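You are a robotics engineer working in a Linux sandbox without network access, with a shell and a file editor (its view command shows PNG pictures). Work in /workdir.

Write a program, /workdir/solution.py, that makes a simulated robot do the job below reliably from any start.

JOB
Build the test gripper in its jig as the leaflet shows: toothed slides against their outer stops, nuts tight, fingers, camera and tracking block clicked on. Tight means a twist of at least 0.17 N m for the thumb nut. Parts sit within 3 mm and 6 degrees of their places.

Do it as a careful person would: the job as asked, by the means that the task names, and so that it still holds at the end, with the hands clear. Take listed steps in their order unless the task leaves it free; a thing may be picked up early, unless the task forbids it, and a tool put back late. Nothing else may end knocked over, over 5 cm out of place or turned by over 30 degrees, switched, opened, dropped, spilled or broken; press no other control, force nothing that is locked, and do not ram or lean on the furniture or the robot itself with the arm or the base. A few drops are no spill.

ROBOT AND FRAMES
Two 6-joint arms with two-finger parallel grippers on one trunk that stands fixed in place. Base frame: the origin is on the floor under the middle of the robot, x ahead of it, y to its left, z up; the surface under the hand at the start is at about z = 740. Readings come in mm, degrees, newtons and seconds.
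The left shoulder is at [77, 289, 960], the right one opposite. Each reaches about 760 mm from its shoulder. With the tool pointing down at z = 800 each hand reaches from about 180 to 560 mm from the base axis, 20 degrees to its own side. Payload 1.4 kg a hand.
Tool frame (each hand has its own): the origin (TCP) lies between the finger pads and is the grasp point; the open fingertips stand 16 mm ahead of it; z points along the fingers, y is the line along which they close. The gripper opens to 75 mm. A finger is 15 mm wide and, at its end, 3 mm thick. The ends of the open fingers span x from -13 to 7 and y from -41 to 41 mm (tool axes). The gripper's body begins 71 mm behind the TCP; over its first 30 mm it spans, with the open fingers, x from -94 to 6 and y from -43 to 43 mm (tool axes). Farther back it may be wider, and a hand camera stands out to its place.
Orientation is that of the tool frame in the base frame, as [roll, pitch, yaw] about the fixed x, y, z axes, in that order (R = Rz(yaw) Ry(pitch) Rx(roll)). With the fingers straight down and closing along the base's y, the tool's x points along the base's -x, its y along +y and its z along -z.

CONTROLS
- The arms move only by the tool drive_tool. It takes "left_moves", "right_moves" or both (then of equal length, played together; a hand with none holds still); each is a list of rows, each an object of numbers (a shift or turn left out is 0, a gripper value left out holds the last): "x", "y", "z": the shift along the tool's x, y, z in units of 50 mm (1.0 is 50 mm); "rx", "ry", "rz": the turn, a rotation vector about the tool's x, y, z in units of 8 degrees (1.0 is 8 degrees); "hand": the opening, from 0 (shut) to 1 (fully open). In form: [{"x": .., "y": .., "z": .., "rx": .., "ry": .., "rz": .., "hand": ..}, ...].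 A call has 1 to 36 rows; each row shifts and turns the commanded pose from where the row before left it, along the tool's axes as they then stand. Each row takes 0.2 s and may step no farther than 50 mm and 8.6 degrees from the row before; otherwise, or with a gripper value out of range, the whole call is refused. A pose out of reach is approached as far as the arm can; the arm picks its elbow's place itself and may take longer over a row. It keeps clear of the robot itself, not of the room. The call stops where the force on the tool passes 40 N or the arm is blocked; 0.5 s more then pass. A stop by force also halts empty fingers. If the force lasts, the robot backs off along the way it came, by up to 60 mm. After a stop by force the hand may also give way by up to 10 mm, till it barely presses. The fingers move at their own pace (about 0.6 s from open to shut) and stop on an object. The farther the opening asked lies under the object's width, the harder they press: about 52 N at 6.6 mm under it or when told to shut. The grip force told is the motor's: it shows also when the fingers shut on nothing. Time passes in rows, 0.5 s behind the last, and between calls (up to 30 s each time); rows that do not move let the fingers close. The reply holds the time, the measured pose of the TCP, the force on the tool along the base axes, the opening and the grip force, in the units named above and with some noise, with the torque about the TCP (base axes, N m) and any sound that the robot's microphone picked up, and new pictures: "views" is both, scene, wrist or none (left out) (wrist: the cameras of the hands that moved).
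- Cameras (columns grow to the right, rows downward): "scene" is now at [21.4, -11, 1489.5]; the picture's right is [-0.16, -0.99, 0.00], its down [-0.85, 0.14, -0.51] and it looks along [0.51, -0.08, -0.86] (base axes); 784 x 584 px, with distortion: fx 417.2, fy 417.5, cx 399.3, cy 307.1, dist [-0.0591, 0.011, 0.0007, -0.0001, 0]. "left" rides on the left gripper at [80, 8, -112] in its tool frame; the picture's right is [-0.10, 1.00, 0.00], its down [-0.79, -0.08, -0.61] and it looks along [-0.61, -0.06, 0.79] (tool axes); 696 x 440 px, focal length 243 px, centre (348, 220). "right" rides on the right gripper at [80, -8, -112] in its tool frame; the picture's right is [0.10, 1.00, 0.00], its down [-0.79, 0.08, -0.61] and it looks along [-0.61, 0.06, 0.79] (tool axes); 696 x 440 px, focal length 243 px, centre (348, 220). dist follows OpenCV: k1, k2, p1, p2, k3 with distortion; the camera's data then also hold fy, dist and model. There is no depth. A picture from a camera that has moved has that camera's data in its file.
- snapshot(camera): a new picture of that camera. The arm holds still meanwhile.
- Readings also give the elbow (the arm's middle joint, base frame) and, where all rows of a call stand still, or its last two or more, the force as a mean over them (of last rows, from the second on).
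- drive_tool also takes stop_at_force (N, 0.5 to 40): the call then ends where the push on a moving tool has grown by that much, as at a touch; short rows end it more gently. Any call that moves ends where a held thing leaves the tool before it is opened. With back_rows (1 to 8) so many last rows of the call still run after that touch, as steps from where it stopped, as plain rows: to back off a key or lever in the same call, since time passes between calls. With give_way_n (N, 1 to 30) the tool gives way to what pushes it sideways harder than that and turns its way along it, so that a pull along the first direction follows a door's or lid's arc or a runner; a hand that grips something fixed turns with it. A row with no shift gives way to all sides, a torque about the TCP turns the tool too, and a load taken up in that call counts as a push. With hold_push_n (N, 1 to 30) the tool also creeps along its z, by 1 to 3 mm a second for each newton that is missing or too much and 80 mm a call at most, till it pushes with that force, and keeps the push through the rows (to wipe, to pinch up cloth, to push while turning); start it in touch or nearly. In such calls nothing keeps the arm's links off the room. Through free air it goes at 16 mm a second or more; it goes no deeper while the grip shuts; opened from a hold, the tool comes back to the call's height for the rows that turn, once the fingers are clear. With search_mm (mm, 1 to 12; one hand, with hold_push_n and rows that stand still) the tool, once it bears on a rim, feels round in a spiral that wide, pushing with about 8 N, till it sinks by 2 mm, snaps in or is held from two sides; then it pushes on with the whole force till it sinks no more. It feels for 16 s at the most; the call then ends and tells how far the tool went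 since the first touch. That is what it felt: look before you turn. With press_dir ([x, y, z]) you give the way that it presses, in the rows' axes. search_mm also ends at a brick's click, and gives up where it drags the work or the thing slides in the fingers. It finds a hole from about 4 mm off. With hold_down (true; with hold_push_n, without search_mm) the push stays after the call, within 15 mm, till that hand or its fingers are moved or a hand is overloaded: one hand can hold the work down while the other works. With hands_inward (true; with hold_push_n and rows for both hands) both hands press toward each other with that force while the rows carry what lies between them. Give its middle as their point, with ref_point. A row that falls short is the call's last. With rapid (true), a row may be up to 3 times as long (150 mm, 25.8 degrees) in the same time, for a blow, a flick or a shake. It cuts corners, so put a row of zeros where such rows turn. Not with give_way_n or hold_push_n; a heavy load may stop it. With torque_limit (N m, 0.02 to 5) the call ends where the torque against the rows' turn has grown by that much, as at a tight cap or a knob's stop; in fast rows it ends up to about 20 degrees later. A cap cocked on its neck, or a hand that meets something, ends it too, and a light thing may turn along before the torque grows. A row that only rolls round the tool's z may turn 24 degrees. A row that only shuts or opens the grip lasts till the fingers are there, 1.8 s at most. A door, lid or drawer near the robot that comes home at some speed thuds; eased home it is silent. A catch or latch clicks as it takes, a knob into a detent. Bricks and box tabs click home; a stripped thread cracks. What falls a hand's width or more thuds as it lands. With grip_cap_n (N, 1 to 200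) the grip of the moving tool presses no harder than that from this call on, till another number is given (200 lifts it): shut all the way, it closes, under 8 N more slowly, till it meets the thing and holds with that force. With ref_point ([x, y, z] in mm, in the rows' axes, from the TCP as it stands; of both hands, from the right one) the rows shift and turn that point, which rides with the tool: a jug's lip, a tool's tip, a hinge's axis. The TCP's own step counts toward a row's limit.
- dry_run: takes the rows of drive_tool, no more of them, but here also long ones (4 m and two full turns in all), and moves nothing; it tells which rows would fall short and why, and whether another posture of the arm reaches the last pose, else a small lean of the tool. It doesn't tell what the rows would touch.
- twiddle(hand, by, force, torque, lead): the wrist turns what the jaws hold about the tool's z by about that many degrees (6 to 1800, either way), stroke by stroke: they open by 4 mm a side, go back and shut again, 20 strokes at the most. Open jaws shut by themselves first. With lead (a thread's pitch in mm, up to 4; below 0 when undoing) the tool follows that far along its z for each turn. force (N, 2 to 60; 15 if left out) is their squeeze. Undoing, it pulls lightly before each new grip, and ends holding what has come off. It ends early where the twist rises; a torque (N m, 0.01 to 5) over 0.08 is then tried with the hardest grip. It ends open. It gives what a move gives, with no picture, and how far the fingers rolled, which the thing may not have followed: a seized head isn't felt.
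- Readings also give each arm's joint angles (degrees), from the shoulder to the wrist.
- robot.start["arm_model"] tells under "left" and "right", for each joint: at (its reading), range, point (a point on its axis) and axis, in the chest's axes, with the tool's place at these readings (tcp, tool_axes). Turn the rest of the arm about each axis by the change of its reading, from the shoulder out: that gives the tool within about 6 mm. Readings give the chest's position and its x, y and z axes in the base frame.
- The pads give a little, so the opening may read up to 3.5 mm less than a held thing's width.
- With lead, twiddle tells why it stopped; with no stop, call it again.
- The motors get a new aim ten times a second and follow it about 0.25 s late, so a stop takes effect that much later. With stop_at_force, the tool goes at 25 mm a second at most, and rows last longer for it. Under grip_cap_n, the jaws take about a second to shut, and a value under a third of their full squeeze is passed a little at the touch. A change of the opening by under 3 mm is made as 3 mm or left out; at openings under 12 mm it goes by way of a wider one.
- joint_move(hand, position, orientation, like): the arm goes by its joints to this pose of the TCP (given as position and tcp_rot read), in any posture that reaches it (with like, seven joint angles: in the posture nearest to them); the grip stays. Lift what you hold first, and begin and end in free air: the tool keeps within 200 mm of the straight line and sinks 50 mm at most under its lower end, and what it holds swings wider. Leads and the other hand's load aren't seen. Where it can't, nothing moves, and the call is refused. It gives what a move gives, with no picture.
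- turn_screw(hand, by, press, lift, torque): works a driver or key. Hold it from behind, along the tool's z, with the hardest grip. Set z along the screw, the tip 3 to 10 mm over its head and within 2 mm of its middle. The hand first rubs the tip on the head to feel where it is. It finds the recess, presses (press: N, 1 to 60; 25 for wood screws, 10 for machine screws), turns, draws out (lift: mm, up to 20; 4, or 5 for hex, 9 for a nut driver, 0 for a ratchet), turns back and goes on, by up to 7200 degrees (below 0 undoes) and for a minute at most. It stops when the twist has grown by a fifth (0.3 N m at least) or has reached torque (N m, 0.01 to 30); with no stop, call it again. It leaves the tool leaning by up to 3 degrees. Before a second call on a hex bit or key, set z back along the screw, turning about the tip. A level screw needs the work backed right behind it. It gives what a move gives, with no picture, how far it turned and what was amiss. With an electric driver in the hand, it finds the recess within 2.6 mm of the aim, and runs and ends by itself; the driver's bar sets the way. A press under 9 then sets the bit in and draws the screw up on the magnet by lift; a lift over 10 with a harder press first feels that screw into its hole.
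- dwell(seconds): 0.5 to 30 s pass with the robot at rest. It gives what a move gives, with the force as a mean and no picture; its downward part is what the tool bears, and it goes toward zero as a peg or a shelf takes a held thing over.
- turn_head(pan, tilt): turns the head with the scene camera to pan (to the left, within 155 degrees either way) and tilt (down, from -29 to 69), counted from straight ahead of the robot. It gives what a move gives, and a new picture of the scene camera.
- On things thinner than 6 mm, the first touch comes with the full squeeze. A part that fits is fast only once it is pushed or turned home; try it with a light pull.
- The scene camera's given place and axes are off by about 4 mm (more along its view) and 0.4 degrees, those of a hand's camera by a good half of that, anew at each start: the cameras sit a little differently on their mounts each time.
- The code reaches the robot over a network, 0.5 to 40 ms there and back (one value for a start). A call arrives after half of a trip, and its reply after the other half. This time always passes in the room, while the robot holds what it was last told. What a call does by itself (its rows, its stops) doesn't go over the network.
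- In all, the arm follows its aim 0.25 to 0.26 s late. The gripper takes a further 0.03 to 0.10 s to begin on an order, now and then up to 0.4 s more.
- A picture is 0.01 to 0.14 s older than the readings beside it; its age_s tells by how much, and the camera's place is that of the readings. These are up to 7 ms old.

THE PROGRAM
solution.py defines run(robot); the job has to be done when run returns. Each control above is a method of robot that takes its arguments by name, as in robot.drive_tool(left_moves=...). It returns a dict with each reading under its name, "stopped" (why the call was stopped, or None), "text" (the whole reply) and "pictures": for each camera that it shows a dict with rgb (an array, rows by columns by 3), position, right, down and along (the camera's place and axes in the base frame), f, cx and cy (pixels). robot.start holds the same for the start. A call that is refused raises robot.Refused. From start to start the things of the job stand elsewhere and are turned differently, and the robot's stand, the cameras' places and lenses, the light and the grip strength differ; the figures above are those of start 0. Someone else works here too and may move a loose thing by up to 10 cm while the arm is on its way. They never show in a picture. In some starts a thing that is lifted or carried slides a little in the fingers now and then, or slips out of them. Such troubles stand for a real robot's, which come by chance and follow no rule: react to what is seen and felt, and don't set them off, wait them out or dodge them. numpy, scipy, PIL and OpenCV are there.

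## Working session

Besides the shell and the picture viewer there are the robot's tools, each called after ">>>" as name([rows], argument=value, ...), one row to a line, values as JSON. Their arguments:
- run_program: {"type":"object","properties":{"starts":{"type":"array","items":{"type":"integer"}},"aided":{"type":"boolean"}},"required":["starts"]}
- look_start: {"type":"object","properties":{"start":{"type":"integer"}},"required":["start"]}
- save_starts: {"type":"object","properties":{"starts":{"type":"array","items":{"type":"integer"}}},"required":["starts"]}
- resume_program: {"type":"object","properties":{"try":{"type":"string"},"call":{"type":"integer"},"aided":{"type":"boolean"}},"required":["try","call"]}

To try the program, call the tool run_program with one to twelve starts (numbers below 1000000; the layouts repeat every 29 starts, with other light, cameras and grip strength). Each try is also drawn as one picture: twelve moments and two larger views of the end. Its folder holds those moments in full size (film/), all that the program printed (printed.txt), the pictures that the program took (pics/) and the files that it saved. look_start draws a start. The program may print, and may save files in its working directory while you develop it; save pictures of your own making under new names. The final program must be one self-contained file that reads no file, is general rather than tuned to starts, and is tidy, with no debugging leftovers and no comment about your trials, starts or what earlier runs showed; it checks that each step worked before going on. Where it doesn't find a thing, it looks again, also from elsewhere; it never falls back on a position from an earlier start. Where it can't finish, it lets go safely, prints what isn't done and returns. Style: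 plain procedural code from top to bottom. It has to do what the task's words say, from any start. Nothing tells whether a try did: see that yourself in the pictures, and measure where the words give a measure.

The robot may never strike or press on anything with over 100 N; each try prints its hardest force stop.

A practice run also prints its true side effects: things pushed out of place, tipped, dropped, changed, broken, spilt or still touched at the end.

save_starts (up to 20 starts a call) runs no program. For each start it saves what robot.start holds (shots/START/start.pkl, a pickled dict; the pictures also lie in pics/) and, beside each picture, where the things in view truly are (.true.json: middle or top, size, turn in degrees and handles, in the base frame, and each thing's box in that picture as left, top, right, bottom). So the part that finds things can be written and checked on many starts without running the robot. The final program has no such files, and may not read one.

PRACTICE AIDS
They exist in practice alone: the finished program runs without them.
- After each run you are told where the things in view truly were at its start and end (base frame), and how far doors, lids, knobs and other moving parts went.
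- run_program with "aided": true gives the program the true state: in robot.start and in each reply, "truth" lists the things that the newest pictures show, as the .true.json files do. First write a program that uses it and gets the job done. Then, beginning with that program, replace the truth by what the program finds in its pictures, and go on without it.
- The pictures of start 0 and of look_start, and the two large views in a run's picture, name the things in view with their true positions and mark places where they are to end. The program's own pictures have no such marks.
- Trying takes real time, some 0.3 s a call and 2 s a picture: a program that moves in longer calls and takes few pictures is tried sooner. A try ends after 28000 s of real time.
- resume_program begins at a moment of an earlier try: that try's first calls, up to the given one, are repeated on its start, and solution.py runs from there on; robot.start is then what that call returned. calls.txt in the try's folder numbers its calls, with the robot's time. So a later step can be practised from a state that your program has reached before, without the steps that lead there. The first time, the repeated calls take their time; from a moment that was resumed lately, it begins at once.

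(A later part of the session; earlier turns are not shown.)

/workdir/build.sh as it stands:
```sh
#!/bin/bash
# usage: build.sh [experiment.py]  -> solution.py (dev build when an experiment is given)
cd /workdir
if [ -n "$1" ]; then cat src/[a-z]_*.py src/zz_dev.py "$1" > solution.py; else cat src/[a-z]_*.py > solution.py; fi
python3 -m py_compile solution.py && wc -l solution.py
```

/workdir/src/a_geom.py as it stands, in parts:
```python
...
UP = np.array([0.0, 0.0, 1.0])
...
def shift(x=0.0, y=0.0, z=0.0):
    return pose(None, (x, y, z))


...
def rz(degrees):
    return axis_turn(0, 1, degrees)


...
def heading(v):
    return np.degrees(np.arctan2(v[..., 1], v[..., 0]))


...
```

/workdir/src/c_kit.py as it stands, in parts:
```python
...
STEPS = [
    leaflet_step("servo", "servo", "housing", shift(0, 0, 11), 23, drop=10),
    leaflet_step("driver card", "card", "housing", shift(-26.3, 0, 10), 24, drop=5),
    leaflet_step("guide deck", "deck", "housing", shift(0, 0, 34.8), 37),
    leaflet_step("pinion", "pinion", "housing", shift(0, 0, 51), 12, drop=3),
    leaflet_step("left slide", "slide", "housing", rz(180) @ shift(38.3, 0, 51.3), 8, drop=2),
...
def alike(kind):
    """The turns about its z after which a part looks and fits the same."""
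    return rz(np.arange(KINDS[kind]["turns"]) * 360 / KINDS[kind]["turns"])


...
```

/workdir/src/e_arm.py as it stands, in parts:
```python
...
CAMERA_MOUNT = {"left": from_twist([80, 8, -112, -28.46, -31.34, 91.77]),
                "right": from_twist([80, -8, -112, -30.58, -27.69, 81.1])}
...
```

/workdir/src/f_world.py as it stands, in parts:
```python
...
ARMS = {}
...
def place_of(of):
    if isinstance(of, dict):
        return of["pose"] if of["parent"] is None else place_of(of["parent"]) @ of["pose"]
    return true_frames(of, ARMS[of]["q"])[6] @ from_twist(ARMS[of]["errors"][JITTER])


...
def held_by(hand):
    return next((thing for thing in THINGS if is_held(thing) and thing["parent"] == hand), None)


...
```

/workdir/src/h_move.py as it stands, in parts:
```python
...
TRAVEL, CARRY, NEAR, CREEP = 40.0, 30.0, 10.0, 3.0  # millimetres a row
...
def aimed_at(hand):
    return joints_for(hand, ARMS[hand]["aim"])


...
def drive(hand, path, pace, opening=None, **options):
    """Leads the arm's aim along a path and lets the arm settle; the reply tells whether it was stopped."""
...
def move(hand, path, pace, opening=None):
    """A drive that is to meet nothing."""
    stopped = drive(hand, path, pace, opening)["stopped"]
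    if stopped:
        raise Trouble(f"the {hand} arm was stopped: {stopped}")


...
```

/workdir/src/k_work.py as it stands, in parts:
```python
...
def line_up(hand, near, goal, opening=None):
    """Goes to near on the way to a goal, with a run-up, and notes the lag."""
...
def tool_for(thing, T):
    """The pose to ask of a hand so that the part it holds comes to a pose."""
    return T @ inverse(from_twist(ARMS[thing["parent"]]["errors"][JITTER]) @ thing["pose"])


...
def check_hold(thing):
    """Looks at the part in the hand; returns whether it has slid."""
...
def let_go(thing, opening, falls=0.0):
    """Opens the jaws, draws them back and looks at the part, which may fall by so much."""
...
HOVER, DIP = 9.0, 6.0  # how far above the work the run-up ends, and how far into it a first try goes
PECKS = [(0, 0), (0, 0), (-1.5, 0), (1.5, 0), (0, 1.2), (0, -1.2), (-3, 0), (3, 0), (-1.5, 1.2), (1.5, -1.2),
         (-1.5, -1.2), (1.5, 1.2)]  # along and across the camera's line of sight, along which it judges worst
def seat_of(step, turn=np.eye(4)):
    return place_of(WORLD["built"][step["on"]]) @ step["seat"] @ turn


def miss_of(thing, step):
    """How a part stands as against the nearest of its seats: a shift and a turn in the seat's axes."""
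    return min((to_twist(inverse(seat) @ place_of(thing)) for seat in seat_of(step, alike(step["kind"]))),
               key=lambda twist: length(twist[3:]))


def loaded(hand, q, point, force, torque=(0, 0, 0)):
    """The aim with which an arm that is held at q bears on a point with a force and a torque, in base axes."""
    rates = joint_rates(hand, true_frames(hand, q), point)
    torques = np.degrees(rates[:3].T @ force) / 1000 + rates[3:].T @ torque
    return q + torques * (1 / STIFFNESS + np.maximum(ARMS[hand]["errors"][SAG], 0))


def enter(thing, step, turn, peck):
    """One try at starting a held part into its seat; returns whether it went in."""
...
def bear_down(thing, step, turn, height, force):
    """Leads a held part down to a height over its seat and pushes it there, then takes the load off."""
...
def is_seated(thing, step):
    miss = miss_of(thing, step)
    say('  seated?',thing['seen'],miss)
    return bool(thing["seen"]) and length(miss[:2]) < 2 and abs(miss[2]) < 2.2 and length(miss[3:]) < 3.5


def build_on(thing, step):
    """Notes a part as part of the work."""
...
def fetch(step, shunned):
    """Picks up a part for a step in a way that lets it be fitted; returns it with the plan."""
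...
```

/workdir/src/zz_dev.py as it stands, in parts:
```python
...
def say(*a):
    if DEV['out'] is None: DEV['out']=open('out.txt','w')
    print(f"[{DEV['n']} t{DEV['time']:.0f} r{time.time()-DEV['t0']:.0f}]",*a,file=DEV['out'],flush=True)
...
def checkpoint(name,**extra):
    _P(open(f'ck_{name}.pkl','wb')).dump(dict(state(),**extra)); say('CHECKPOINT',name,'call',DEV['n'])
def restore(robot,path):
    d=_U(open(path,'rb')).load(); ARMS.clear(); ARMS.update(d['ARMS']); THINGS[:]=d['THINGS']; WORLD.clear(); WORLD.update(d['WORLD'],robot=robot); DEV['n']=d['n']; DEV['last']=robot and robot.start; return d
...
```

```bash
cd /workdir && ./o "" 200
```

```text
/workdir/runs/044_start0
[235 t388 r9] far thumb nut plan right chain 1 cost 10.4 w 25 43 43 grip [ 0.   0.  11.5] tcp [-6.57  1.76 20.28] lean 30 q [23. 51. 69. 26. 85. -3.]
[240 t395 r12]   at grasp: miss [ 3.22 -1.02  0.36  0.43  0.56  0.03] lag [ 0.24 -0.45  0.18  0.18  0.43  0.37]
[242 t399 r14]   at grasp: miss [ 1.35 -1.75  1.19  0.24  0.48 -0.1 ] lag [ 0.07 -0.27  0.04  0.42  0.24  0.12]
[244 t403 r15]   at grasp: miss [ 1.58 -0.32  0.02 -0.18  0.04 -0.08] lag [ 0.04 -0.33  0.27  0.23  0.09  0.06]
[245 t405 r15]   width 23.7 25 52.3
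[247 t406 r17]   in hand True [ 1.28 -0.29  0.56  0.31 -0.26 -0.01] [0.41 0.27 0.36 0.84 0.67 1.47]
[247 t406 r17] CHECKPOINT held7 call 247
[252 t414 r21]   hover [0. 0.] [ 0.51 -0.55 12.73 -0.1  -0.13  0.08] [-0.22 -0.55  0.22  0.26 -0.43 -0.3 ]
[254 t415 r22]   dip [ 1.79 -0.54  5.94 -0.3  -0.25  0.12]
[259 t422 r25]   strokes right 13 40.000000000000014 [[ 19.07  46.58  80.07  14.19  67.73 -24.08]
[260 t422 r26]   nut True [ 0.94 -0.13  6.33 -0.01  0.49  0.13]
[265 t433 r31]   stroke 12 [-0.07, -0.06, 0.05] [-0.24 -0.27 -0.47  0.48 -0.25 -0.42]
[270 t444 r37]   stroke 12 [-0.1, -0.06, 0.04] [-0.09 -0.31 -0.42  0.44 -0.06 -0.21]
[275 t454 r42]   stroke 12 [-0.15, -0.06, 0.02] [ 0.02 -0.29 -0.45  0.43 -0.06 -0.12]
[280 t465 r47]   stroke 12 [-0.08, -0.01, 0.02] [ 0.06 -0.33 -0.27  0.29  0.06 -0.04]
[281 t465 r48]   nut True [ 0.99 -0.09  5.44  0.12  0.33  0.13]
[286 t476 r53]   stroke 12 [-0.12, -0.02, 0.05] [ 0.02 -0.39 -0.18  0.21 -0.03 -0.03]
[291 t486 r59]   stroke 12 [-0.08, -0.05, 0.04] [ 0.07 -0.38 -0.28  0.35  0.08  0.08]
[296 t496 r64]   stroke 12 [-0.04, 0.05, 0.1] [ 0.11 -0.44 -0.24  0.34  0.15  0.12]
[301 t507 r69]   stroke 12 [-0.13, 0.0, 0.0] [ 0.09 -0.44 -0.13  0.23  0.09  0.15]
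[302 t507 r70]   nut True [0.99 0.01 4.55 0.26 0.35 0.13]
[307 t518 r75]   stroke 12 [-0.16, -0.04, 0.03] [ 0.1  -0.51 -0.1   0.15  0.07  0.15]
[312 t528 r80]   stroke 12 [-0.03, 0.03, 0.02] [ 0.16 -0.52 -0.12  0.17  0.2   0.19]
[317 t538 r86]   stroke 12 [-0.1, -0.06, 0.03] [ 0.18 -0.42 -0.31  0.31  0.21  0.24]
[322 t549 r91]   stroke 12 [-0.14, -0.02, 0.03] [ 0.19 -0.41 -0.31  0.35  0.21  0.28]
[323 t549 r92]   nut True [0.96 0.04 3.61 0.23 0.42 0.13]
[328 t560 r97]   stroke 12 [-0.11, -0.03, 0.05] [ 0.12 -0.42 -0.29  0.34  0.14  0.21]
[333 t570 r103]   stroke 12 [-0.06, 0.01, 0.07] [ 0.15 -0.48 -0.22  0.25  0.23  0.23]
[338 t581 r108]   stroke 12 [-0.16, 0.01, 0.03] [ 0.11 -0.41 -0.35  0.36  0.21  0.2 ]
[343 t591 r113]   stroke 12 [-0.1, -0.04, 0.04] [ 0.13 -0.39 -0.31  0.31  0.2   0.17]
[344 t591 r114]   nut True [0.96 0.04 2.66 0.33 0.44 0.13]
[349 t602 r120]   stroke 12 [-0.17, 0.04, -0.01] [ 0.13 -0.5  -0.14  0.25  0.2   0.07]
[354 t612 r128]   stroke 12 [-0.07, -0.01, 0.04] [ 0.1  -0.47 -0.18  0.24  0.12  0.21]
[359 t623 r138]   stroke 12 [-0.15, -0.06, 0.06] [ 0.15 -0.41 -0.2   0.24  0.15  0.19]
[364 t633 r148]   stroke 12 [-0.1, 0.0, 0.0] [ 0.15 -0.51 -0.14  0.25  0.16  0.23]
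[365 t633 r148]   nut True [0.96 0.07 1.8  0.4  0.45 0.13]
[370 t644 r155]   stroke 12 [-0.03, 0.11, 0.06] [ 0.17 -0.5  -0.28  0.4   0.19  0.22]
[375 t654 r162]   stroke 12 [-0.22, 0.04, 0.05] [ 0.18 -0.56 -0.09  0.25  0.22  0.23]
[380 t664 r169]   stroke 12 [-0.16, 0.07, 0.03] [ 0.17 -0.57 -0.13  0.34  0.23  0.27]
[385 t675 r175]   stroke 12 [-0.13, 0.06, 0.05] [ 0.17 -0.56 -0.03  0.15  0.27  0.3 ]
[386 t675 r176]   nut True [0.95 0.17 0.91 0.38 0.41 0.13]
[391 t686 r184]   stroke 12 [-0.1, -0.03, 0.05] [ 0.15 -0.48 -0.12  0.23  0.17  0.2 ]
[396 t696 r190]   stroke 12 [-0.13, 0.12, 0.12] [ 0.15 -0.5  -0.13  0.28  0.22  0.13]
[401 t706 r196]   stroke 12 [-0.04, 0.05, 0.26] [ 0.13 -0.47 -0.24  0.37  0.17  0.07]
[406 t717 r203]   stroke 12 [-0.04, 0.01, 0.21] [ 0.1  -0.5  -0.12  0.2   0.1   0.16]
[407 t717 r203]   nut True [0.97 0.25 0.37 0.37 0.34 0.13]
[412 t728 r210]   stroke 12 [0.0, 0.02, 0.3] [ 0.13 -0.61  0.06  0.03  0.13  0.2 ]
[417 t738 r217]   stroke 12 [0.02, -0.04, 0.22] [ 0.1  -0.64  0.03  0.13  0.1   0.14]
[422 t748 r224]   stroke 12 [0.01, -0.02, 0.16] [ 0.14 -0.6  -0.08  0.22  0.21  0.24]
[427 t759 r231]   stroke 12 [-0.06, 0.06, 0.21] [ 0.11 -0.59 -0.05  0.13  0.17  0.28]
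[428 t759 r232]   nut True [0.93 0.35 0.4  0.38 0.47 0.12]
[433 t770 r238]   stroke 12 [-0.04, 0.16, 0.31] [ 0.06 -0.51 -0.04  0.07  0.1   0.11]
[435 t771 r239]   seated? True [1.   0.25 0.27 0.31 0.44 0.13]
[435 t771 r239] CHECKPOINT done7 call 435
[435 t771 r240] near thumb nut plan right chain 1 cost 3.8 w 25 43 43 grip [ 0.   0.  11.5] tcp [-0.06  0.06 19.64] lean 10 q [ 36.  52.  68.  55.  99. -96.]
[440 t780 r243]   at grasp: miss [ 0.16 -0.63 -0.16  0.05 -0.11 -0.17] lag [-0.19 -0.6   0.04  0.22  0.28 -0.08]
[441 t782 r244]   width 23.7 25 51.8
[443 t784 r245]   in hand True [ 0.33 -0.22 -0.01  0.22 -0.02 -0.01] [0.32 0.32 0.45 1.12 1.08 1.47]
[443 t784 r245] CHECKPOINT held8 call 443
[448 t795 r250]   hover [0. 0.] [ 0.02  0.47 13.59 -0.29 -0.1   0.06] [-0.22 -0.3   0.35 -0.05 -0.41 -0.29]
[450 t796 r252]   dip [ 0.28 -0.38  5.61  0.16 -0.11 -0.01]
[455 t806 r256]   strokes right 18 19.999999999999993 [[ 25.98  45.45  75.34  38.33  77.69 -28.94]
[456 t806 r256]   nut True [-0.01 -0.16  6.89  0.27 -0.54 -0.04]
[461 t819 r265]   stroke 17 [0.11, -0.02, 0.0] [-0.04 -0.49 -0.1   0.21 -0.17 -0.13]
[466 t832 r272]   stroke 17 [0.07, -0.03, 0.04] [-0.02 -0.54 -0.09  0.3  -0.04 -0.06]
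[471 t844 r280]   stroke 17 [-0.09, 0.05, 0.02] [ 0.04 -0.61 -0.06  0.23  0.13  0.1 ]
[476 t857 r290]   stroke 17 [-0.07, 0.08, 0.03] [ 0.05 -0.57 -0.09  0.31  0.19  0.07]
[477 t857 r290]   nut True [-0.   -0.24  5.38 -0.08 -0.6  -0.04]
[482 t869 r299]   stroke 17 [-0.05, 0.08, 0.03] [ 0.08 -0.57 -0.07  0.26  0.17  0.15]
[487 t882 r307]   stroke 17 [-0.09, 0.04, 0.06] [ 0.11 -0.5  -0.03  0.09  0.2   0.17]
[492 t894 r315]   stroke 17 [-0.05, 0.0, 0.0] [ 0.17 -0.44 -0.16  0.23  0.21  0.23]
[497 t907 r324]   stroke 17 [0.09, 0.09, 0.03] [ 0.12 -0.45 -0.02  0.12  0.09  0.12]
[498 t907 r325]   nut True [-0.05 -0.23  4.02 -0.03 -0.58 -0.05]
[503 t920 r334]   stroke 17 [0.0, -0.08, 0.02] [ 0.19 -0.51 -0.06  0.19  0.12  0.21]
[508 t932 r343]   stroke 17 [0.02, 0.07, 0.02] [ 0.18 -0.44 -0.14  0.21  0.17  0.18]
[513 t944 r351]   stroke 17 [-0.09, 0.09, 0.05] [ 0.17 -0.54  0.09  0.03  0.16  0.19]
[518 t957 r359]   stroke 17 [-0.07, 0.07, 0.0] [ 0.17 -0.46 -0.07  0.12  0.28  0.22]
[519 t957 r360]   nut True [-0.08 -0.25  2.72 -0.03 -0.47 -0.05]
[524 t970 r374]   stroke 17 [0.11, -0.01, 0.03] [ 0.18 -0.41 -0.14  0.21  0.37  0.27]
[529 t982 r387]   stroke 17 [-0.13, 0.05, 0.05] [ 0.14 -0.36 -0.16  0.22  0.28  0.18]
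[534 t994 r397]   stroke 17 [0.02, 0.09, 0.05] [ 0.12 -0.3  -0.28  0.34  0.16  0.2 ]
[539 t1007 r407]   stroke 17 [0.02, 0.13, 0.02] [ 0.15 -0.27 -0.46  0.45  0.26  0.29]
[540 t1007 r407]   nut True [-0.12 -0.26  1.4   0.03 -0.48 -0.06]
[545 t1020 r417]   stroke 17 [-0.09, 0.0, 0.01] [ 0.12 -0.36 -0.34  0.43  0.24  0.2 ]
[550 t1032 r429]   stroke 17 [-0.03, 0.07, 0.02] [ 0.11 -0.37 -0.23  0.34  0.21  0.1 ]
[555 t1044 r437]   stroke 17 [0.18, -0.14, 0.28] [ 0.15 -0.35 -0.32  0.38  0.22  0.13]
[560 t1057 r446]   stroke 17 [0.02, -0.02, 0.21] [ 0.16 -0.43 -0.2   0.22  0.22  0.21]
[561 t1057 r446]   nut True [-0.13 -0.3   0.69  0.04 -0.48 -0.06]
[566 t1070 r455]   stroke 17 [-0.08, 0.08, 0.26] [ 0.15 -0.48 -0.13  0.21  0.16  0.16]
[571 t1082 r465]   stroke 17 [-0.03, 0.07, 0.25] [ 0.19 -0.45 -0.15  0.25  0.3   0.24]
[573 t1084 r466]   seated? True [-0.1  -0.31  0.63  0.11 -0.49 -0.07]
[573 t1084 r466] CHECKPOINT done8 call 573
[573 t1084 r466] tracking block plan left chain 1 cost 21.6 w 24.0 42.0 42.0 grip [ 0.  0. 13.] tcp [-9.39  0.   18.92] lean 50 q [ 22.  63.  59.  34.  45. -58.]
[579 t1098 r470]   at grasp: miss [ 2.15  1.41  0.22 -0.17 -0.07  0.21] lag [ 0.18 -0.33  0.14  0.11  0.53  0.16]
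[581 t1103 r472]   at grasp: miss [-0.18  0.82  0.39 -0.01  0.43  0.06] lag [ 0.03 -0.4   0.11  0.28  0.26  0.09]
[582 t1104 r472]   width 23.4 24.0 52.2
[584 t1106 r473]   in hand True [-0.13  0.02  0.66 -0.01 -0.72 -0.14] [0.8  0.28 0.36 0.7  0.72 1.2 ]
[584 t1106 r473] CHECKPOINT held9 call 584
[589 t1116 r478]   hover [0. 0.] [-0.15 -0.75 16.08  0.32 -0.03  0.13] [-0.15 -0.33 -0.12  0.11  0.04 -0.03]
[591 t1118 r480]   hover [0. 0.] [ 0.17 -1.46 15.17  0.04  0.01 -0.02] [-0.1  -0.48 -0.01  0.24 -0.02 -0.12]
[593 t1121 r481]   hover [0. 0.] [-0.57 -0.71 13.25 -0.05 -0.11  0.18] [-0.14 -0.53  0.2   0.16 -0.13 -0.14]
[595 t1122 r483]   dip [-0.21  0.29  9.11  0.23 -0.2   0.38]
[597 t1125 r485]   hover [0. 0.] [ 0.5   0.71 16.33  0.34 -0.19  0.07] [-0.14 -0.69  0.29  0.04 -0.19 -0.13]
[599 t1128 r487]   hover [0. 0.] [-0.37  0.27 12.59  0.02 -0.08  0.06] [-0.19 -0.52  0.16  0.04 -0.27 -0.23]
[601 t1129 r488]   dip [ 0.11 -0.17  9.57  0.1  -0.21  0.22]
[603 t1132 r491]   hover [0.09 1.5 ] [-1.25 -0.57 14.47  0.12  0.13  0.07] [-0.12 -0.7   0.36 -0.03 -0.19 -0.26]
[605 t1133 r492]   dip [-1.05  0.03  3.3  -0.02  0.14  0.24]
[606 t1134 r494]   down [-0.7  -0.33  2.21 -0.15  0.14  0.31] [0.  1.1 2. ]
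[607 t1134 r494]   eased [-0.87 -0.1   2.28 -0.1   0.17  0.43] [0.  1.1 2. ]
[610 t1138 r496]   seated? True [-1.16  0.09  2.03  0.28  1.33  0.07]
[610 t1138 r496] CHECKPOINT done9 call 610
[610 t1138 r497] wrist camera plan right chain 1 cost 14.4 w 24 42 42 grip [ 0.   0.  12.5] tcp [-0.    5.92 21.89] lean 40 q [ 1. 59. 74. 41. 48. 95.]
[616 t1151 r500]   at grasp: miss [ 0.48 -0.96 -1.26 -0.04 -0.09  0.31] lag [-0.31 -0.47  0.47  0.48 -0.51 -0.48]
[618 t1155 r501]   at grasp: miss [-1.22 -0.28  1.    0.12  0.09 -0.12] lag [-0.15 -0.45  0.23  0.72 -0.3  -0.5 ]
[619 t1157 r502]   width 23.4 24 51.8
[621 t1158 r503]   in hand True [-0.06 -0.46  1.56 -0.57  0.27  0.03] [0.37 0.32 0.58 0.6  0.96 0.81]
[621 t1158 r503] CHECKPOINT held10 call 621
[626 t1167 r507]   hover [0. 0.] [-0.77 -1.22 15.76 -0.04 -0.02  0.21] [ 0.28 -0.59 -0.07  0.43  0.66  0.1 ]
[628 t1170 r509]   hover [0. 0.] [-0.94  0.03 14.29 -0.11 -0.12 -0.23] [ 0.26 -0.55 -0.16  0.41  0.59  0.26]
[630 t1171 r510]   dip [ 0.07  0.03  4.4  -0.48  0.15 -0.15]
[631 t1172 r512]   down [-0.22 -0.24  1.03 -0.68  0.23 -0.24] [-0.1 -0.2  2.2]
[632 t1172 r512]   eased [-0.01 -0.24  0.91 -0.58  0.2  -0.16] [-0.1 -0.2  2.2]
[635 t1176 r514]   seated? True [-0.1  -0.29  0.23  0.08 -0.13  0.16]
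[635 t1176 r514] CHECKPOINT done10 call 635
```

```bash
cd /workdir
cat > x/13.py <<'E'
def ramp(thing,step,plan):
    hand, turn = thing['parent'], alike(step['kind'])[plan['seat']]
    near = tool_for(thing, shift(z=step["entry"] + HOVER + 3) @ seat_of(step, turn))
    line_up(hand, near, shift(z=-10) @ near); check_hold(thing)
    sight = rz(heading((place_of(thing) - place_of(hand) @ CAMERA_MOUNT[hand])[:, 3]))[:2, :2]
    for peck in PECKS:
        if enter(thing, step, turn, sight @ peck): break
    thing["play"] = [0, 0, 3, 0, 0, 0]
    bear_down(thing,step,turn,0,0); base=aimed_at(hand)
    for f in (4,8,12,16,20,25,30):
        r=drive(hand,[loaded(hand,base,place_of(thing)[:3,3],-f*UP)],NEAR); say(f,miss_of(thing,step),ARMS[hand]['force'],r['stopped'])
        if 'click' in r['text']: break
    move(hand,[base],NEAR); check_hold(thing); say('after',miss_of(thing,step))
    let_go(thing,plan['release']); is_seated(thing,step); build_on(thing,step)
def run(robot):
    try:
        d=restore(robot,'/workdir/runs/044_start0/ck_held10.pkl'); plan=d['plan']
        ramp(held_by(plan['hand']),STEPS[10],plan); checkpoint('done10')
        for i in range(11,15):
            thing,plan=fetch(STEPS[i],[]); checkpoint(f'held{i}',plan=plan)
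            ramp(thing,STEPS[i],plan); checkpoint(f'done{i}')
    except Exception: say(traceback.format_exc())
E
./build.sh x/13.py
```

```text
2280 solution.py
```

>>> resume_program(try="044_start0", call=621)

```text
start 0: the program ran to its end; ended at 1329 s after 99 calls; force stops 0; side effects: none; picture: runs/045_start0/film.png
truly, at the start (base frame, mm): servo motor middle [341.0, -209.0, 766.0], turned 135.0 degrees; driver card middle [615.0, -264.0, 762.0], turned -90.0 degrees; guide deck middle [688.0, 214.0, 752.0], turned -138.0 degrees; brass pinion middle [502.0, 133.0, 749.0], turned -148.0 degrees; toothed slide middle [422.0, -191.0, 753.0], turned 32.0 degrees; toothed slide middle [359.0, -365.0, 753.0], turned -116.0 degrees; slotted cover middle [396.0, 163.0, 748.0], turned 18.0 degrees; rubber fingertip middle [346.0, -150.0, 749.0], turned -43.0 degrees; rubber fingertip middle [670.0, -91.0, 749.0], turned -125.0 degrees; thumb nut middle [460.0, -68.0, 748.0], turned -145.0 degrees; gripper finger middle [545.0, -303.0, 748.0], turned -102.0 degrees; thumb nut middle [387.0, -92.0, 748.0], turned 98.0 degrees; gripper finger middle [538.0, -441.0, 748.0], turned 98.0 degrees; wrist camera middle [475.0, -410.0, 752.0], turned 175.0 degrees; tracking block middle [491.0, 211.0, 752.0], turned 39.0 degrees; tennis ball middle [389.0, 310.0, 777.0], turned -92.0 degrees
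truly, at the end (base frame, mm): guide deck middle [545.0, -71.0, 786.0], turned -90.0 degrees; toothed slide middle [537.0, -87.0, 804.0], turned -90.0 degrees; slotted cover middle [545.0, -71.0, 807.0], turned -90.0 degrees; rubber fingertip middle [346.0, -150.0, 749.0], turned -43.0 degrees; rubber fingertip middle [670.0, -91.0, 749.0], turned -125.0 degrees; thumb nut middle [583.0, -71.0, 812.0], turned -168.0 degrees; gripper finger middle [545.0, -35.0, 832.0], turned 90.0 degrees; thumb nut middle [507.0, -70.0, 812.0], turned -132.0 degrees; gripper finger middle [371.0, 4.0, 748.0], turned 147.0 degrees; wrist camera middle [545.0, -140.0, 789.0], turned -91.0 degrees; tracking block middle [546.0, 0.0, 787.0], turned -92.0 degrees; tennis ball middle [389.0, 310.0, 777.0], turned -92.0 degrees; small grey dish middle [389.0, 310.0, 750.0], turned -92.0 degrees
```

```bash
cd /workdir && ./o "" 200
```

```text
/workdir/runs/045_start0
[626 t1167 r470]   hover [0. 0.] [-0.75 -0.64 15.37  0.16  0.21  0.22] [ 0.2  -0.67  0.36 -0.11  0.33  0.12]
[628 t1169 r471]   hover [0. 0.] [ 0.02  0.19 13.38 -0.05 -0.18  0.03] [ 0.16 -0.5   0.16  0.06  0.24  0.05]
[630 t1171 r472]   dip [-0.44  0.02  5.14 -0.11 -0.09 -0.02]
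[631 t1172 r473]   down [-0.56 -0.07  0.76 -0.32 -0.02 -0.08] [-0.6  0.4  0.7]
[632 t1172 r474]   eased [-0.26 -0.12  0.85 -0.24  0.01 -0.07] [-0.6  0.4  0.7]
[633 t1174 r476] 4 [-0.36  0.88 -1.33  0.12 -0.09 -0.08] [ 0.4 -0.8  5.2] None
[634 t1175 r477] 8 [-0.27  1.27 -3.18  0.51 -0.4   0.  ] [-0.7 -0.4  8.4] None
[635 t1176 r479] 12 [ 0.09  2.12 -5.05  0.62 -0.17 -0.19] [ 1.5 -0.1 13.6] None
[636 t1178 r481] 16 [ 0.2   2.71 -6.64  0.81 -0.1  -0.04] [-0.1  0.7 16.5] None
[637 t1179 r482]   TEXT None ['heard: snap']
[637 t1179 r482] 20 [ 1.37  2.58 -9.41  1.12 -0.48 -0.2 ] [ 3.  -0.6 20.2] None
[638 t1180 r484] 25 [  2.56   3.42 -11.81   1.41  -0.86  -0.16] [ 0.6  0.5 24.2] None
[639 t1182 r487]   TEXT stopped in row 4 (right hand): the arm was blocked; the commanded pose is now the measured one ['stops so far: 1', 'stopped in row 4 (right hand): the arm was blocked; the comm
[639 t1182 r487] 30 [ 0.02 -0.68 -0.93 -0.28 -0.08 -0.02] [-2.4 -0.1  3.6] stopped in row 4 (right hand): the arm was blocked; the commanded pose is now the measured one
[640 t1183 r488]   TEXT None ['stops so far: 1']
[641 t1183 r489] after [-0.28 -0.2  -0.7  -0.12 -0.07 -0.02]
[642 t1185 r490]   TEXT None ['stops so far: 1']
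[643 t1186 r490]   TEXT None ['stops so far: 1']
[644 t1186 r491]   seated? True [-0.08  0.1  -0.78  0.66 -0.43  0.51]
[644 t1186 r491] CHECKPOINT done10 call 644
[644 t1186 r493] left finger plan right chain 2 cost 7.3 w 8.1 26.1 26.1 grip [-9.  0. 44.] tcp [-9.   13.53 47.91] lean 10 q [ 44.  44.  93.  36.  79. -73.]
[645 t1193 r495]   TEXT None ['stops so far: 1']
[646 t1194 r495]   TEXT None ['stops so far: 1']
[648 t1198 r496]   TEXT None ['stops so far: 1']
[649 t1198 r497]   at grasp: miss [-0.55 -1.58 -0.48  0.21  0.34 -0.02] lag [ 0.39  0.72 -0.01  0.11  2.54  0.22]
[650 t1202 r498]   TEXT None ['stops so far: 1']
[651 t1202 r498]   at grasp: miss [ 0.56 -0.2  -0.06  0.14  0.06 -0.04] lag [0.37 0.67 0.13 0.06 2.58 0.2 ]
[652 t1203 r499]   TEXT None ['stops so far: 1']
[652 t1203 r499]   width 6.9 8.1 51.5
[653 t1205 r499]   TEXT None ['stops so far: 1']
[654 t1205 r500]   in hand True [-0.02  0.23 -0.59  0.39 -0.03 -0.05] [0.35 0.52 0.35 0.75 0.47 1.09]
[655 t1212 r502]   TEXT None ['stops so far: 1']
[656 t1213 r502]   TEXT None ['stops so far: 1']
[658 t1216 r504]   TEXT None ['stops so far: 1']
[659 t1217 r504]   TEXT None ['stops so far: 1']
[660 t1219 r504]   TEXT None ['stops so far: 1']
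[661 t1219 r505]   set down True [-0.61 -1.15 -0.54 -1.16 -0.23 -0.23]
[661 t1219 r506] left finger plan right chain 1 cost 23.5 w 8.1 26.1 26.1 grip [-9.  0. 44.] tcp [-9.   12.87 49.7 ] lean 60 q [ 37.  34. 109. -21. 121.  24.]
[662 t1227 r508]   TEXT None ['stops so far: 1']
[663 t1228 r508]   TEXT None ['stops so far: 1']
[665 t1231 r509]   TEXT None ['stops so far: 1']
[666 t1231 r510]   at grasp: miss [ 0.93 -0.3   0.17 -0.05  0.2   0.13] lag [ 0.07  2.05 -0.73  0.41  1.97  0.38]
[667 t1232 r510]   TEXT None ['stops so far: 1']
[667 t1232 r510]   width 6.9 8.1 52.2
[668 t1234 r511]   TEXT None ['stops so far: 1']
[669 t1234 r512]   in hand True [ 0.15 -0.52  0.98 -0.11 -0.15 -0.15] [0.28 0.78 0.27 1.24 0.44 0.95]
[669 t1234 r512] CHECKPOINT held11 call 669
[670 t1240 r514]   TEXT None ['stops so far: 1']
[671 t1241 r514]   TEXT None ['stops so far: 1']
[673 t1244 r517]   TEXT None ['stops so far: 1']
[674 t1244 r518]   hover [0. 0.] [-0.05  2.44 12.58  0.42  0.61  0.11] [ 0.26  2.51 -1.11  0.05  0.79 -0.84]
[675 t1246 r519]   TEXT None ['stops so far: 1']
[676 t1246 r520]   hover [0. 0.] [-1.77  1.4  13.36  0.25  0.31  0.01] [ 0.21  2.5  -0.96  0.12  0.83 -0.9 ]
[677 t1248 r521]   TEXT None ['stops so far: 1']
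[678 t1248 r522]   hover [0. 0.] [-1.79  0.51 14.27  0.05  0.21 -0.13] [ 0.19  2.53 -0.78  0.06  0.95 -0.87]
[679 t1251 r522]   TEXT None ['stops so far: 1']
[680 t1251 r523]   hover [0. 0.] [-0.47 -0.08 16.07  0.05  0.31  0.16] [ 0.21  2.54 -0.87  0.23  0.98 -1.  ]
[681 t1252 r524]   TEXT None ['stops so far: 1']
[682 t1252 r525]   dip [ 0.97 -1.69 10.71 -0.4  -0.33 -0.  ]
[683 t1254 r527]   TEXT None ['stops so far: 1']
[684 t1254 r527]   hover [0. 0.] [-0.31  0.39 15.63  0.19  0.21  0.14] [ 0.21  2.53 -0.96  0.46  0.91 -1.06]
[685 t1256 r528]   TEXT None ['stops so far: 1']
[686 t1256 r529]   dip [ 0.68 -0.87  7.23 -0.02 -0.21 -0.34]
[687 t1257 r530]   TEXT None ['stops so far: 1']
[687 t1257 r530]   down [ 0.69 -1.44  1.78 -0.24 -0.25 -0.33] [0. 0. 1.]
[688 t1257 r531]   eased [ 0.66 -1.54  1.81 -0.24 -0.28 -0.39] [0. 0. 1.]
[689 t1259 r533]   TEXT None ['stops so far: 1']
[689 t1259 r533] 4 [ 0.68 -0.34 -0.48 -0.07 -0.25 -0.46] [0.1 0.1 6.6] None
[690 t1261 r535]   TEXT None ['stops so far: 1']
[690 t1261 r535] 8 [ 0.34  0.95 -2.87  0.13 -0.25 -0.45] [-0.6  0.5  8.6] None
[691 t1263 r537]   TEXT stopped in row 5 (right hand): the arm was blocked; the commanded pose is now the measured one ['stops so far: 2', 'stopped in row 5 (right hand): the arm was blocked; the comm
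[691 t1263 r537] 12 [-0.2  -3.43  3.09 -1.12 -0.6  -1.17] [-0.3  0.7 -1. ] stopped in row 5 (right hand): the arm was blocked; the commanded pose is now the measured one
[692 t1267 r542]   TEXT stopped in row 17 (right hand): the arm was blocked; the commanded pose is now the measured one ['heard: snap', 'stops so far: 3', 'stopped in row 17 (right hand): the arm was 
[692 t1267 r542] 16 [ 0.03 -1.99  1.29 -0.43 -2.23  0.17] [ 0.   0.2 -0.2] stopped in row 17 (right hand): the arm was blocked; the commanded pose is now the measured one
[693 t1272 r549]   TEXT stopped in row 20 (right hand): the arm was blocked; the commanded pose is now the measured one ['stops so far: 4', 'stopped in row 20 (right hand): the arm was blocked; the co
[693 t1272 r549] 20 [-1.04 -1.6  -0.1  -1.01 -1.89  0.69] [-5.4 -2.6  6.4] stopped in row 20 (right hand): the arm was blocked; the commanded pose is now the measured one
[694 t1278 r557]   TEXT stopped in row 25 (right hand): the arm was blocked; the commanded pose is now the measured one ['stops so far: 5', 'stopped in row 25 (right hand): the arm was blocked; the co
[694 t1278 r557] 25 [ 0.12 -1.27 -0.14 -1.12 -1.63  1.07] [-3.1 -1.7  4.2] stopped in row 25 (right hand): the arm was blocked; the commanded pose is now the measured one
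[695 t1284 r565]   TEXT stopped in row 28 (right hand): the arm was blocked; the commanded pose is now the measured one ['stops so far: 6', 'stopped in row 28 (right hand): the arm was blocked; the co
[695 t1284 r565] 30 [-0.73  1.23 -0.5  -0.75 -1.83  2.13] [-6.8 -2.9  7.9] stopped in row 28 (right hand): the arm was blocked; the commanded pose is now the measured one
[696 t1286 r567]   TEXT None ['stops so far: 6']
[697 t1286 r568] after [-0.15  3.92  3.01  1.34 -0.57  0.6 ]
[698 t1287 r570]   TEXT None ['stops so far: 6']
[699 t1289 r570]   TEXT None ['stops so far: 6']
[700 t1289 r571]   seated? True [-0.81  4.22  2.28  1.54  0.4   1.24]
[700 t1289 r571] CHECKPOINT done11 call 700
[700 t1289 r572] right finger plan right chain 3 cost 7.5 w 18.2 36.2 36.2 grip [0.  0.  8.5] tcp [-0.   13.53  4.59] lean 10 q [ 45.  43.  97.  28.  86. -12.]
[701 t1294 r573]   TEXT None ['stops so far: 6']
[702 t1296 r573]   TEXT None ['stops so far: 6']
[704 t1299 r574]   TEXT None ['stops so far: 6']
[705 t1299 r575]   at grasp: miss [ 3.41 -0.5  -3.19 -0.06  0.15  0.09] lag [ 0.82  2.09 -3.96  5.04  2.24 -1.21]
[706 t1303 r575]   TEXT None ['stops so far: 6']
[707 t1303 r576]   at grasp: miss [ 1.04 -1.   -1.52 -0.22 -0.14 -0.1 ] lag [ 0.68  1.9  -3.77  5.01  2.09 -1.43]
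[708 t1306 r576]   TEXT None ['stops so far: 6']
[709 t1306 r577]   at grasp: miss [-0.34  0.54 -2.1   0.17  0.07 -0.2 ] lag [ 0.78  1.75 -3.79  5.16  2.28 -1.44]
[710 t1308 r577]   TEXT None ['stops so far: 6']
[710 t1308 r577]   width 17.4 18.2 51.5
[711 t1310 r578]   TEXT None ['stops so far: 6']
[712 t1310 r579]   in hand True [-0.13 -1.79  0.2   0.12  1.24 -0.3 ] [0.21 0.6  0.48 0.62 0.5  1.2 ]
[713 t1316 r581]   TEXT None ['stops so far: 6']
[714 t1317 r582]   TEXT None ['stops so far: 6']
[716 t1319 r584]   TEXT None ['stops so far: 6']
[717 t1321 r584]   TEXT None ['stops so far: 6']
[718 t1323 r585]   TEXT None ['stops so far: 6']
[719 t1323 r586]   set down True [ 3.68 -0.78  0.33  0.83 -3.31 -0.36]
[719 t1323 r586] right finger plan left chain 2 cost 14.3 w 8.1 26.1 26.1 grip [-9.  0. 44.] tcp [-9.   12.87 49.7 ] lean 60 q [ 28.  34. 128. -22.  41. -41.]
[720 t1328 r587]   TEXT None ['right hand out of reach, approached as far as the arm can: row 18 (row 18: joint 4 at its end (1 is at the shoulder); short by 8.0 mm and 1.0 degrees)', 'stops so far: 6
[720 t1328 r588] Traceback (most recent call last):
  File "solution.py", line 2278, in run
    thing,plan=fetch(STEPS[i],[]); checkpoint(f'held{i}',plan=plan)
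               ~~~~~^^^^^^^^^^^^^
  File "solution.py", line 2121, in fetch
    pick(thing, plan)
    ~~~~^^^^^^^^^^^^^
  File "solution.py", line 1968, in pick
    reach_for(thing, plan)
    ~~~~~~~~~^^^^^^^^^^^^^
  File "solution.py", line 1919, in reach_for
    park(OTHER[hand])
    ~~~~^^^^^^^^^^^^^
  File "solution.py", line 1482, in park
    travel(hand, parked(hand))
    ~~~~~~^^^^^^^^^^^^^^^^^^^^
  File "solution.py", line 1478, in travel
    move(hand, path, CARRY if held_by(hand) else TRAVEL, opening)
    ~~~~^^^^^^^^^^^^^^^^^^^^^^^^^^^^^^^^^^^^^^^^^^^^^^^^^^^^^^^^^
  File "solution.py", line 1409, in move
    raise Trouble(f"the {hand} arm was stopped: {stopped}")
<run_path>.Trouble: the right arm was stopped: it fell short
```

```bash
cd /workdir && wc -l src/*.py && cat build.sh mk o && cat x/main.py
```

```text
   150 src/a_geom.py
   202 src/b_shapes.py
   236 src/c_kit.py
   187 src/d_edges.py
   100 src/e_arm.py
   262 src/f_world.py
   208 src/g_find.py
   139 src/h_move.py
   241 src/i_look.py
   142 src/j_plan.py
   261 src/k_work.py
    68 src/l_nuts.py
    62 src/zz_dev.py
  2258 total
#!/bin/bash
# usage: build.sh [experiment.py]  -> solution.py (dev build when an experiment is given)
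cd /workdir
if [ -n "$1" ]; then cat src/[a-z]_*.py src/zz_dev.py "$1" > solution.py; else cat src/[a-z]_*.py > solution.py; fi
python3 -m py_compile solution.py && wc -l solution.py
#!/bin/bash
# mk 'python statements' : dev build whose run() executes them
cd /workdir; (cat x/main.py; echo "def run(robot):"; echo "    try:"; echo "$1" | sed 's/^/        /'; echo "    except Exception: say(traceback.format_exc())") > x/tmp.py; ./build.sh x/tmp.py
#!/bin/bash
# o [run-prefix] [width]: out.txt after the stock checkpoint, without look lines unless L=1
d=$(ls -d /workdir/runs/${1}* | tail -1); echo $d
if grep -q 'CHECKPOINT stock' $d/out.txt; then sed -n '/CHECKPOINT stock/,$p' $d/out.txt; else cat $d/out.txt; fi | grep -v '^ \[\|\] \(left\|right\) $\|\] [a-z]* \[[- 0-9.]*\] [-0-9.]* \[' | { if [ -z "$L" ]; then grep -v '   look '; else cat; fi; } | cut -c1-${2:-220}
def steps_from(first,last):
    for i in range(first,last):
        step=STEPS[i]
        thing,plan=fetch(step,[])
        checkpoint(f'held{i}',plan=plan)
        put_in(thing,step,plan)
        if step['kind']=='nut': screw_down(thing,step)
        if not is_seated(thing,step): raise Trouble('not seated')
        build_on(thing,step)
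        checkpoint(f'done{i}')
def setup(robot):
    begin(robot)
    for h in HANDS: move(h,[raised(h,ARMS[h]['q'],40),parked(h)],TRAVEL)
    call('turn_head',pan=0,tilt=57)
    find_workplace()
    for h in HANDS: calibrate(h)
    take_stock()
    find_card()
    checkpoint('stock')
    report()
```

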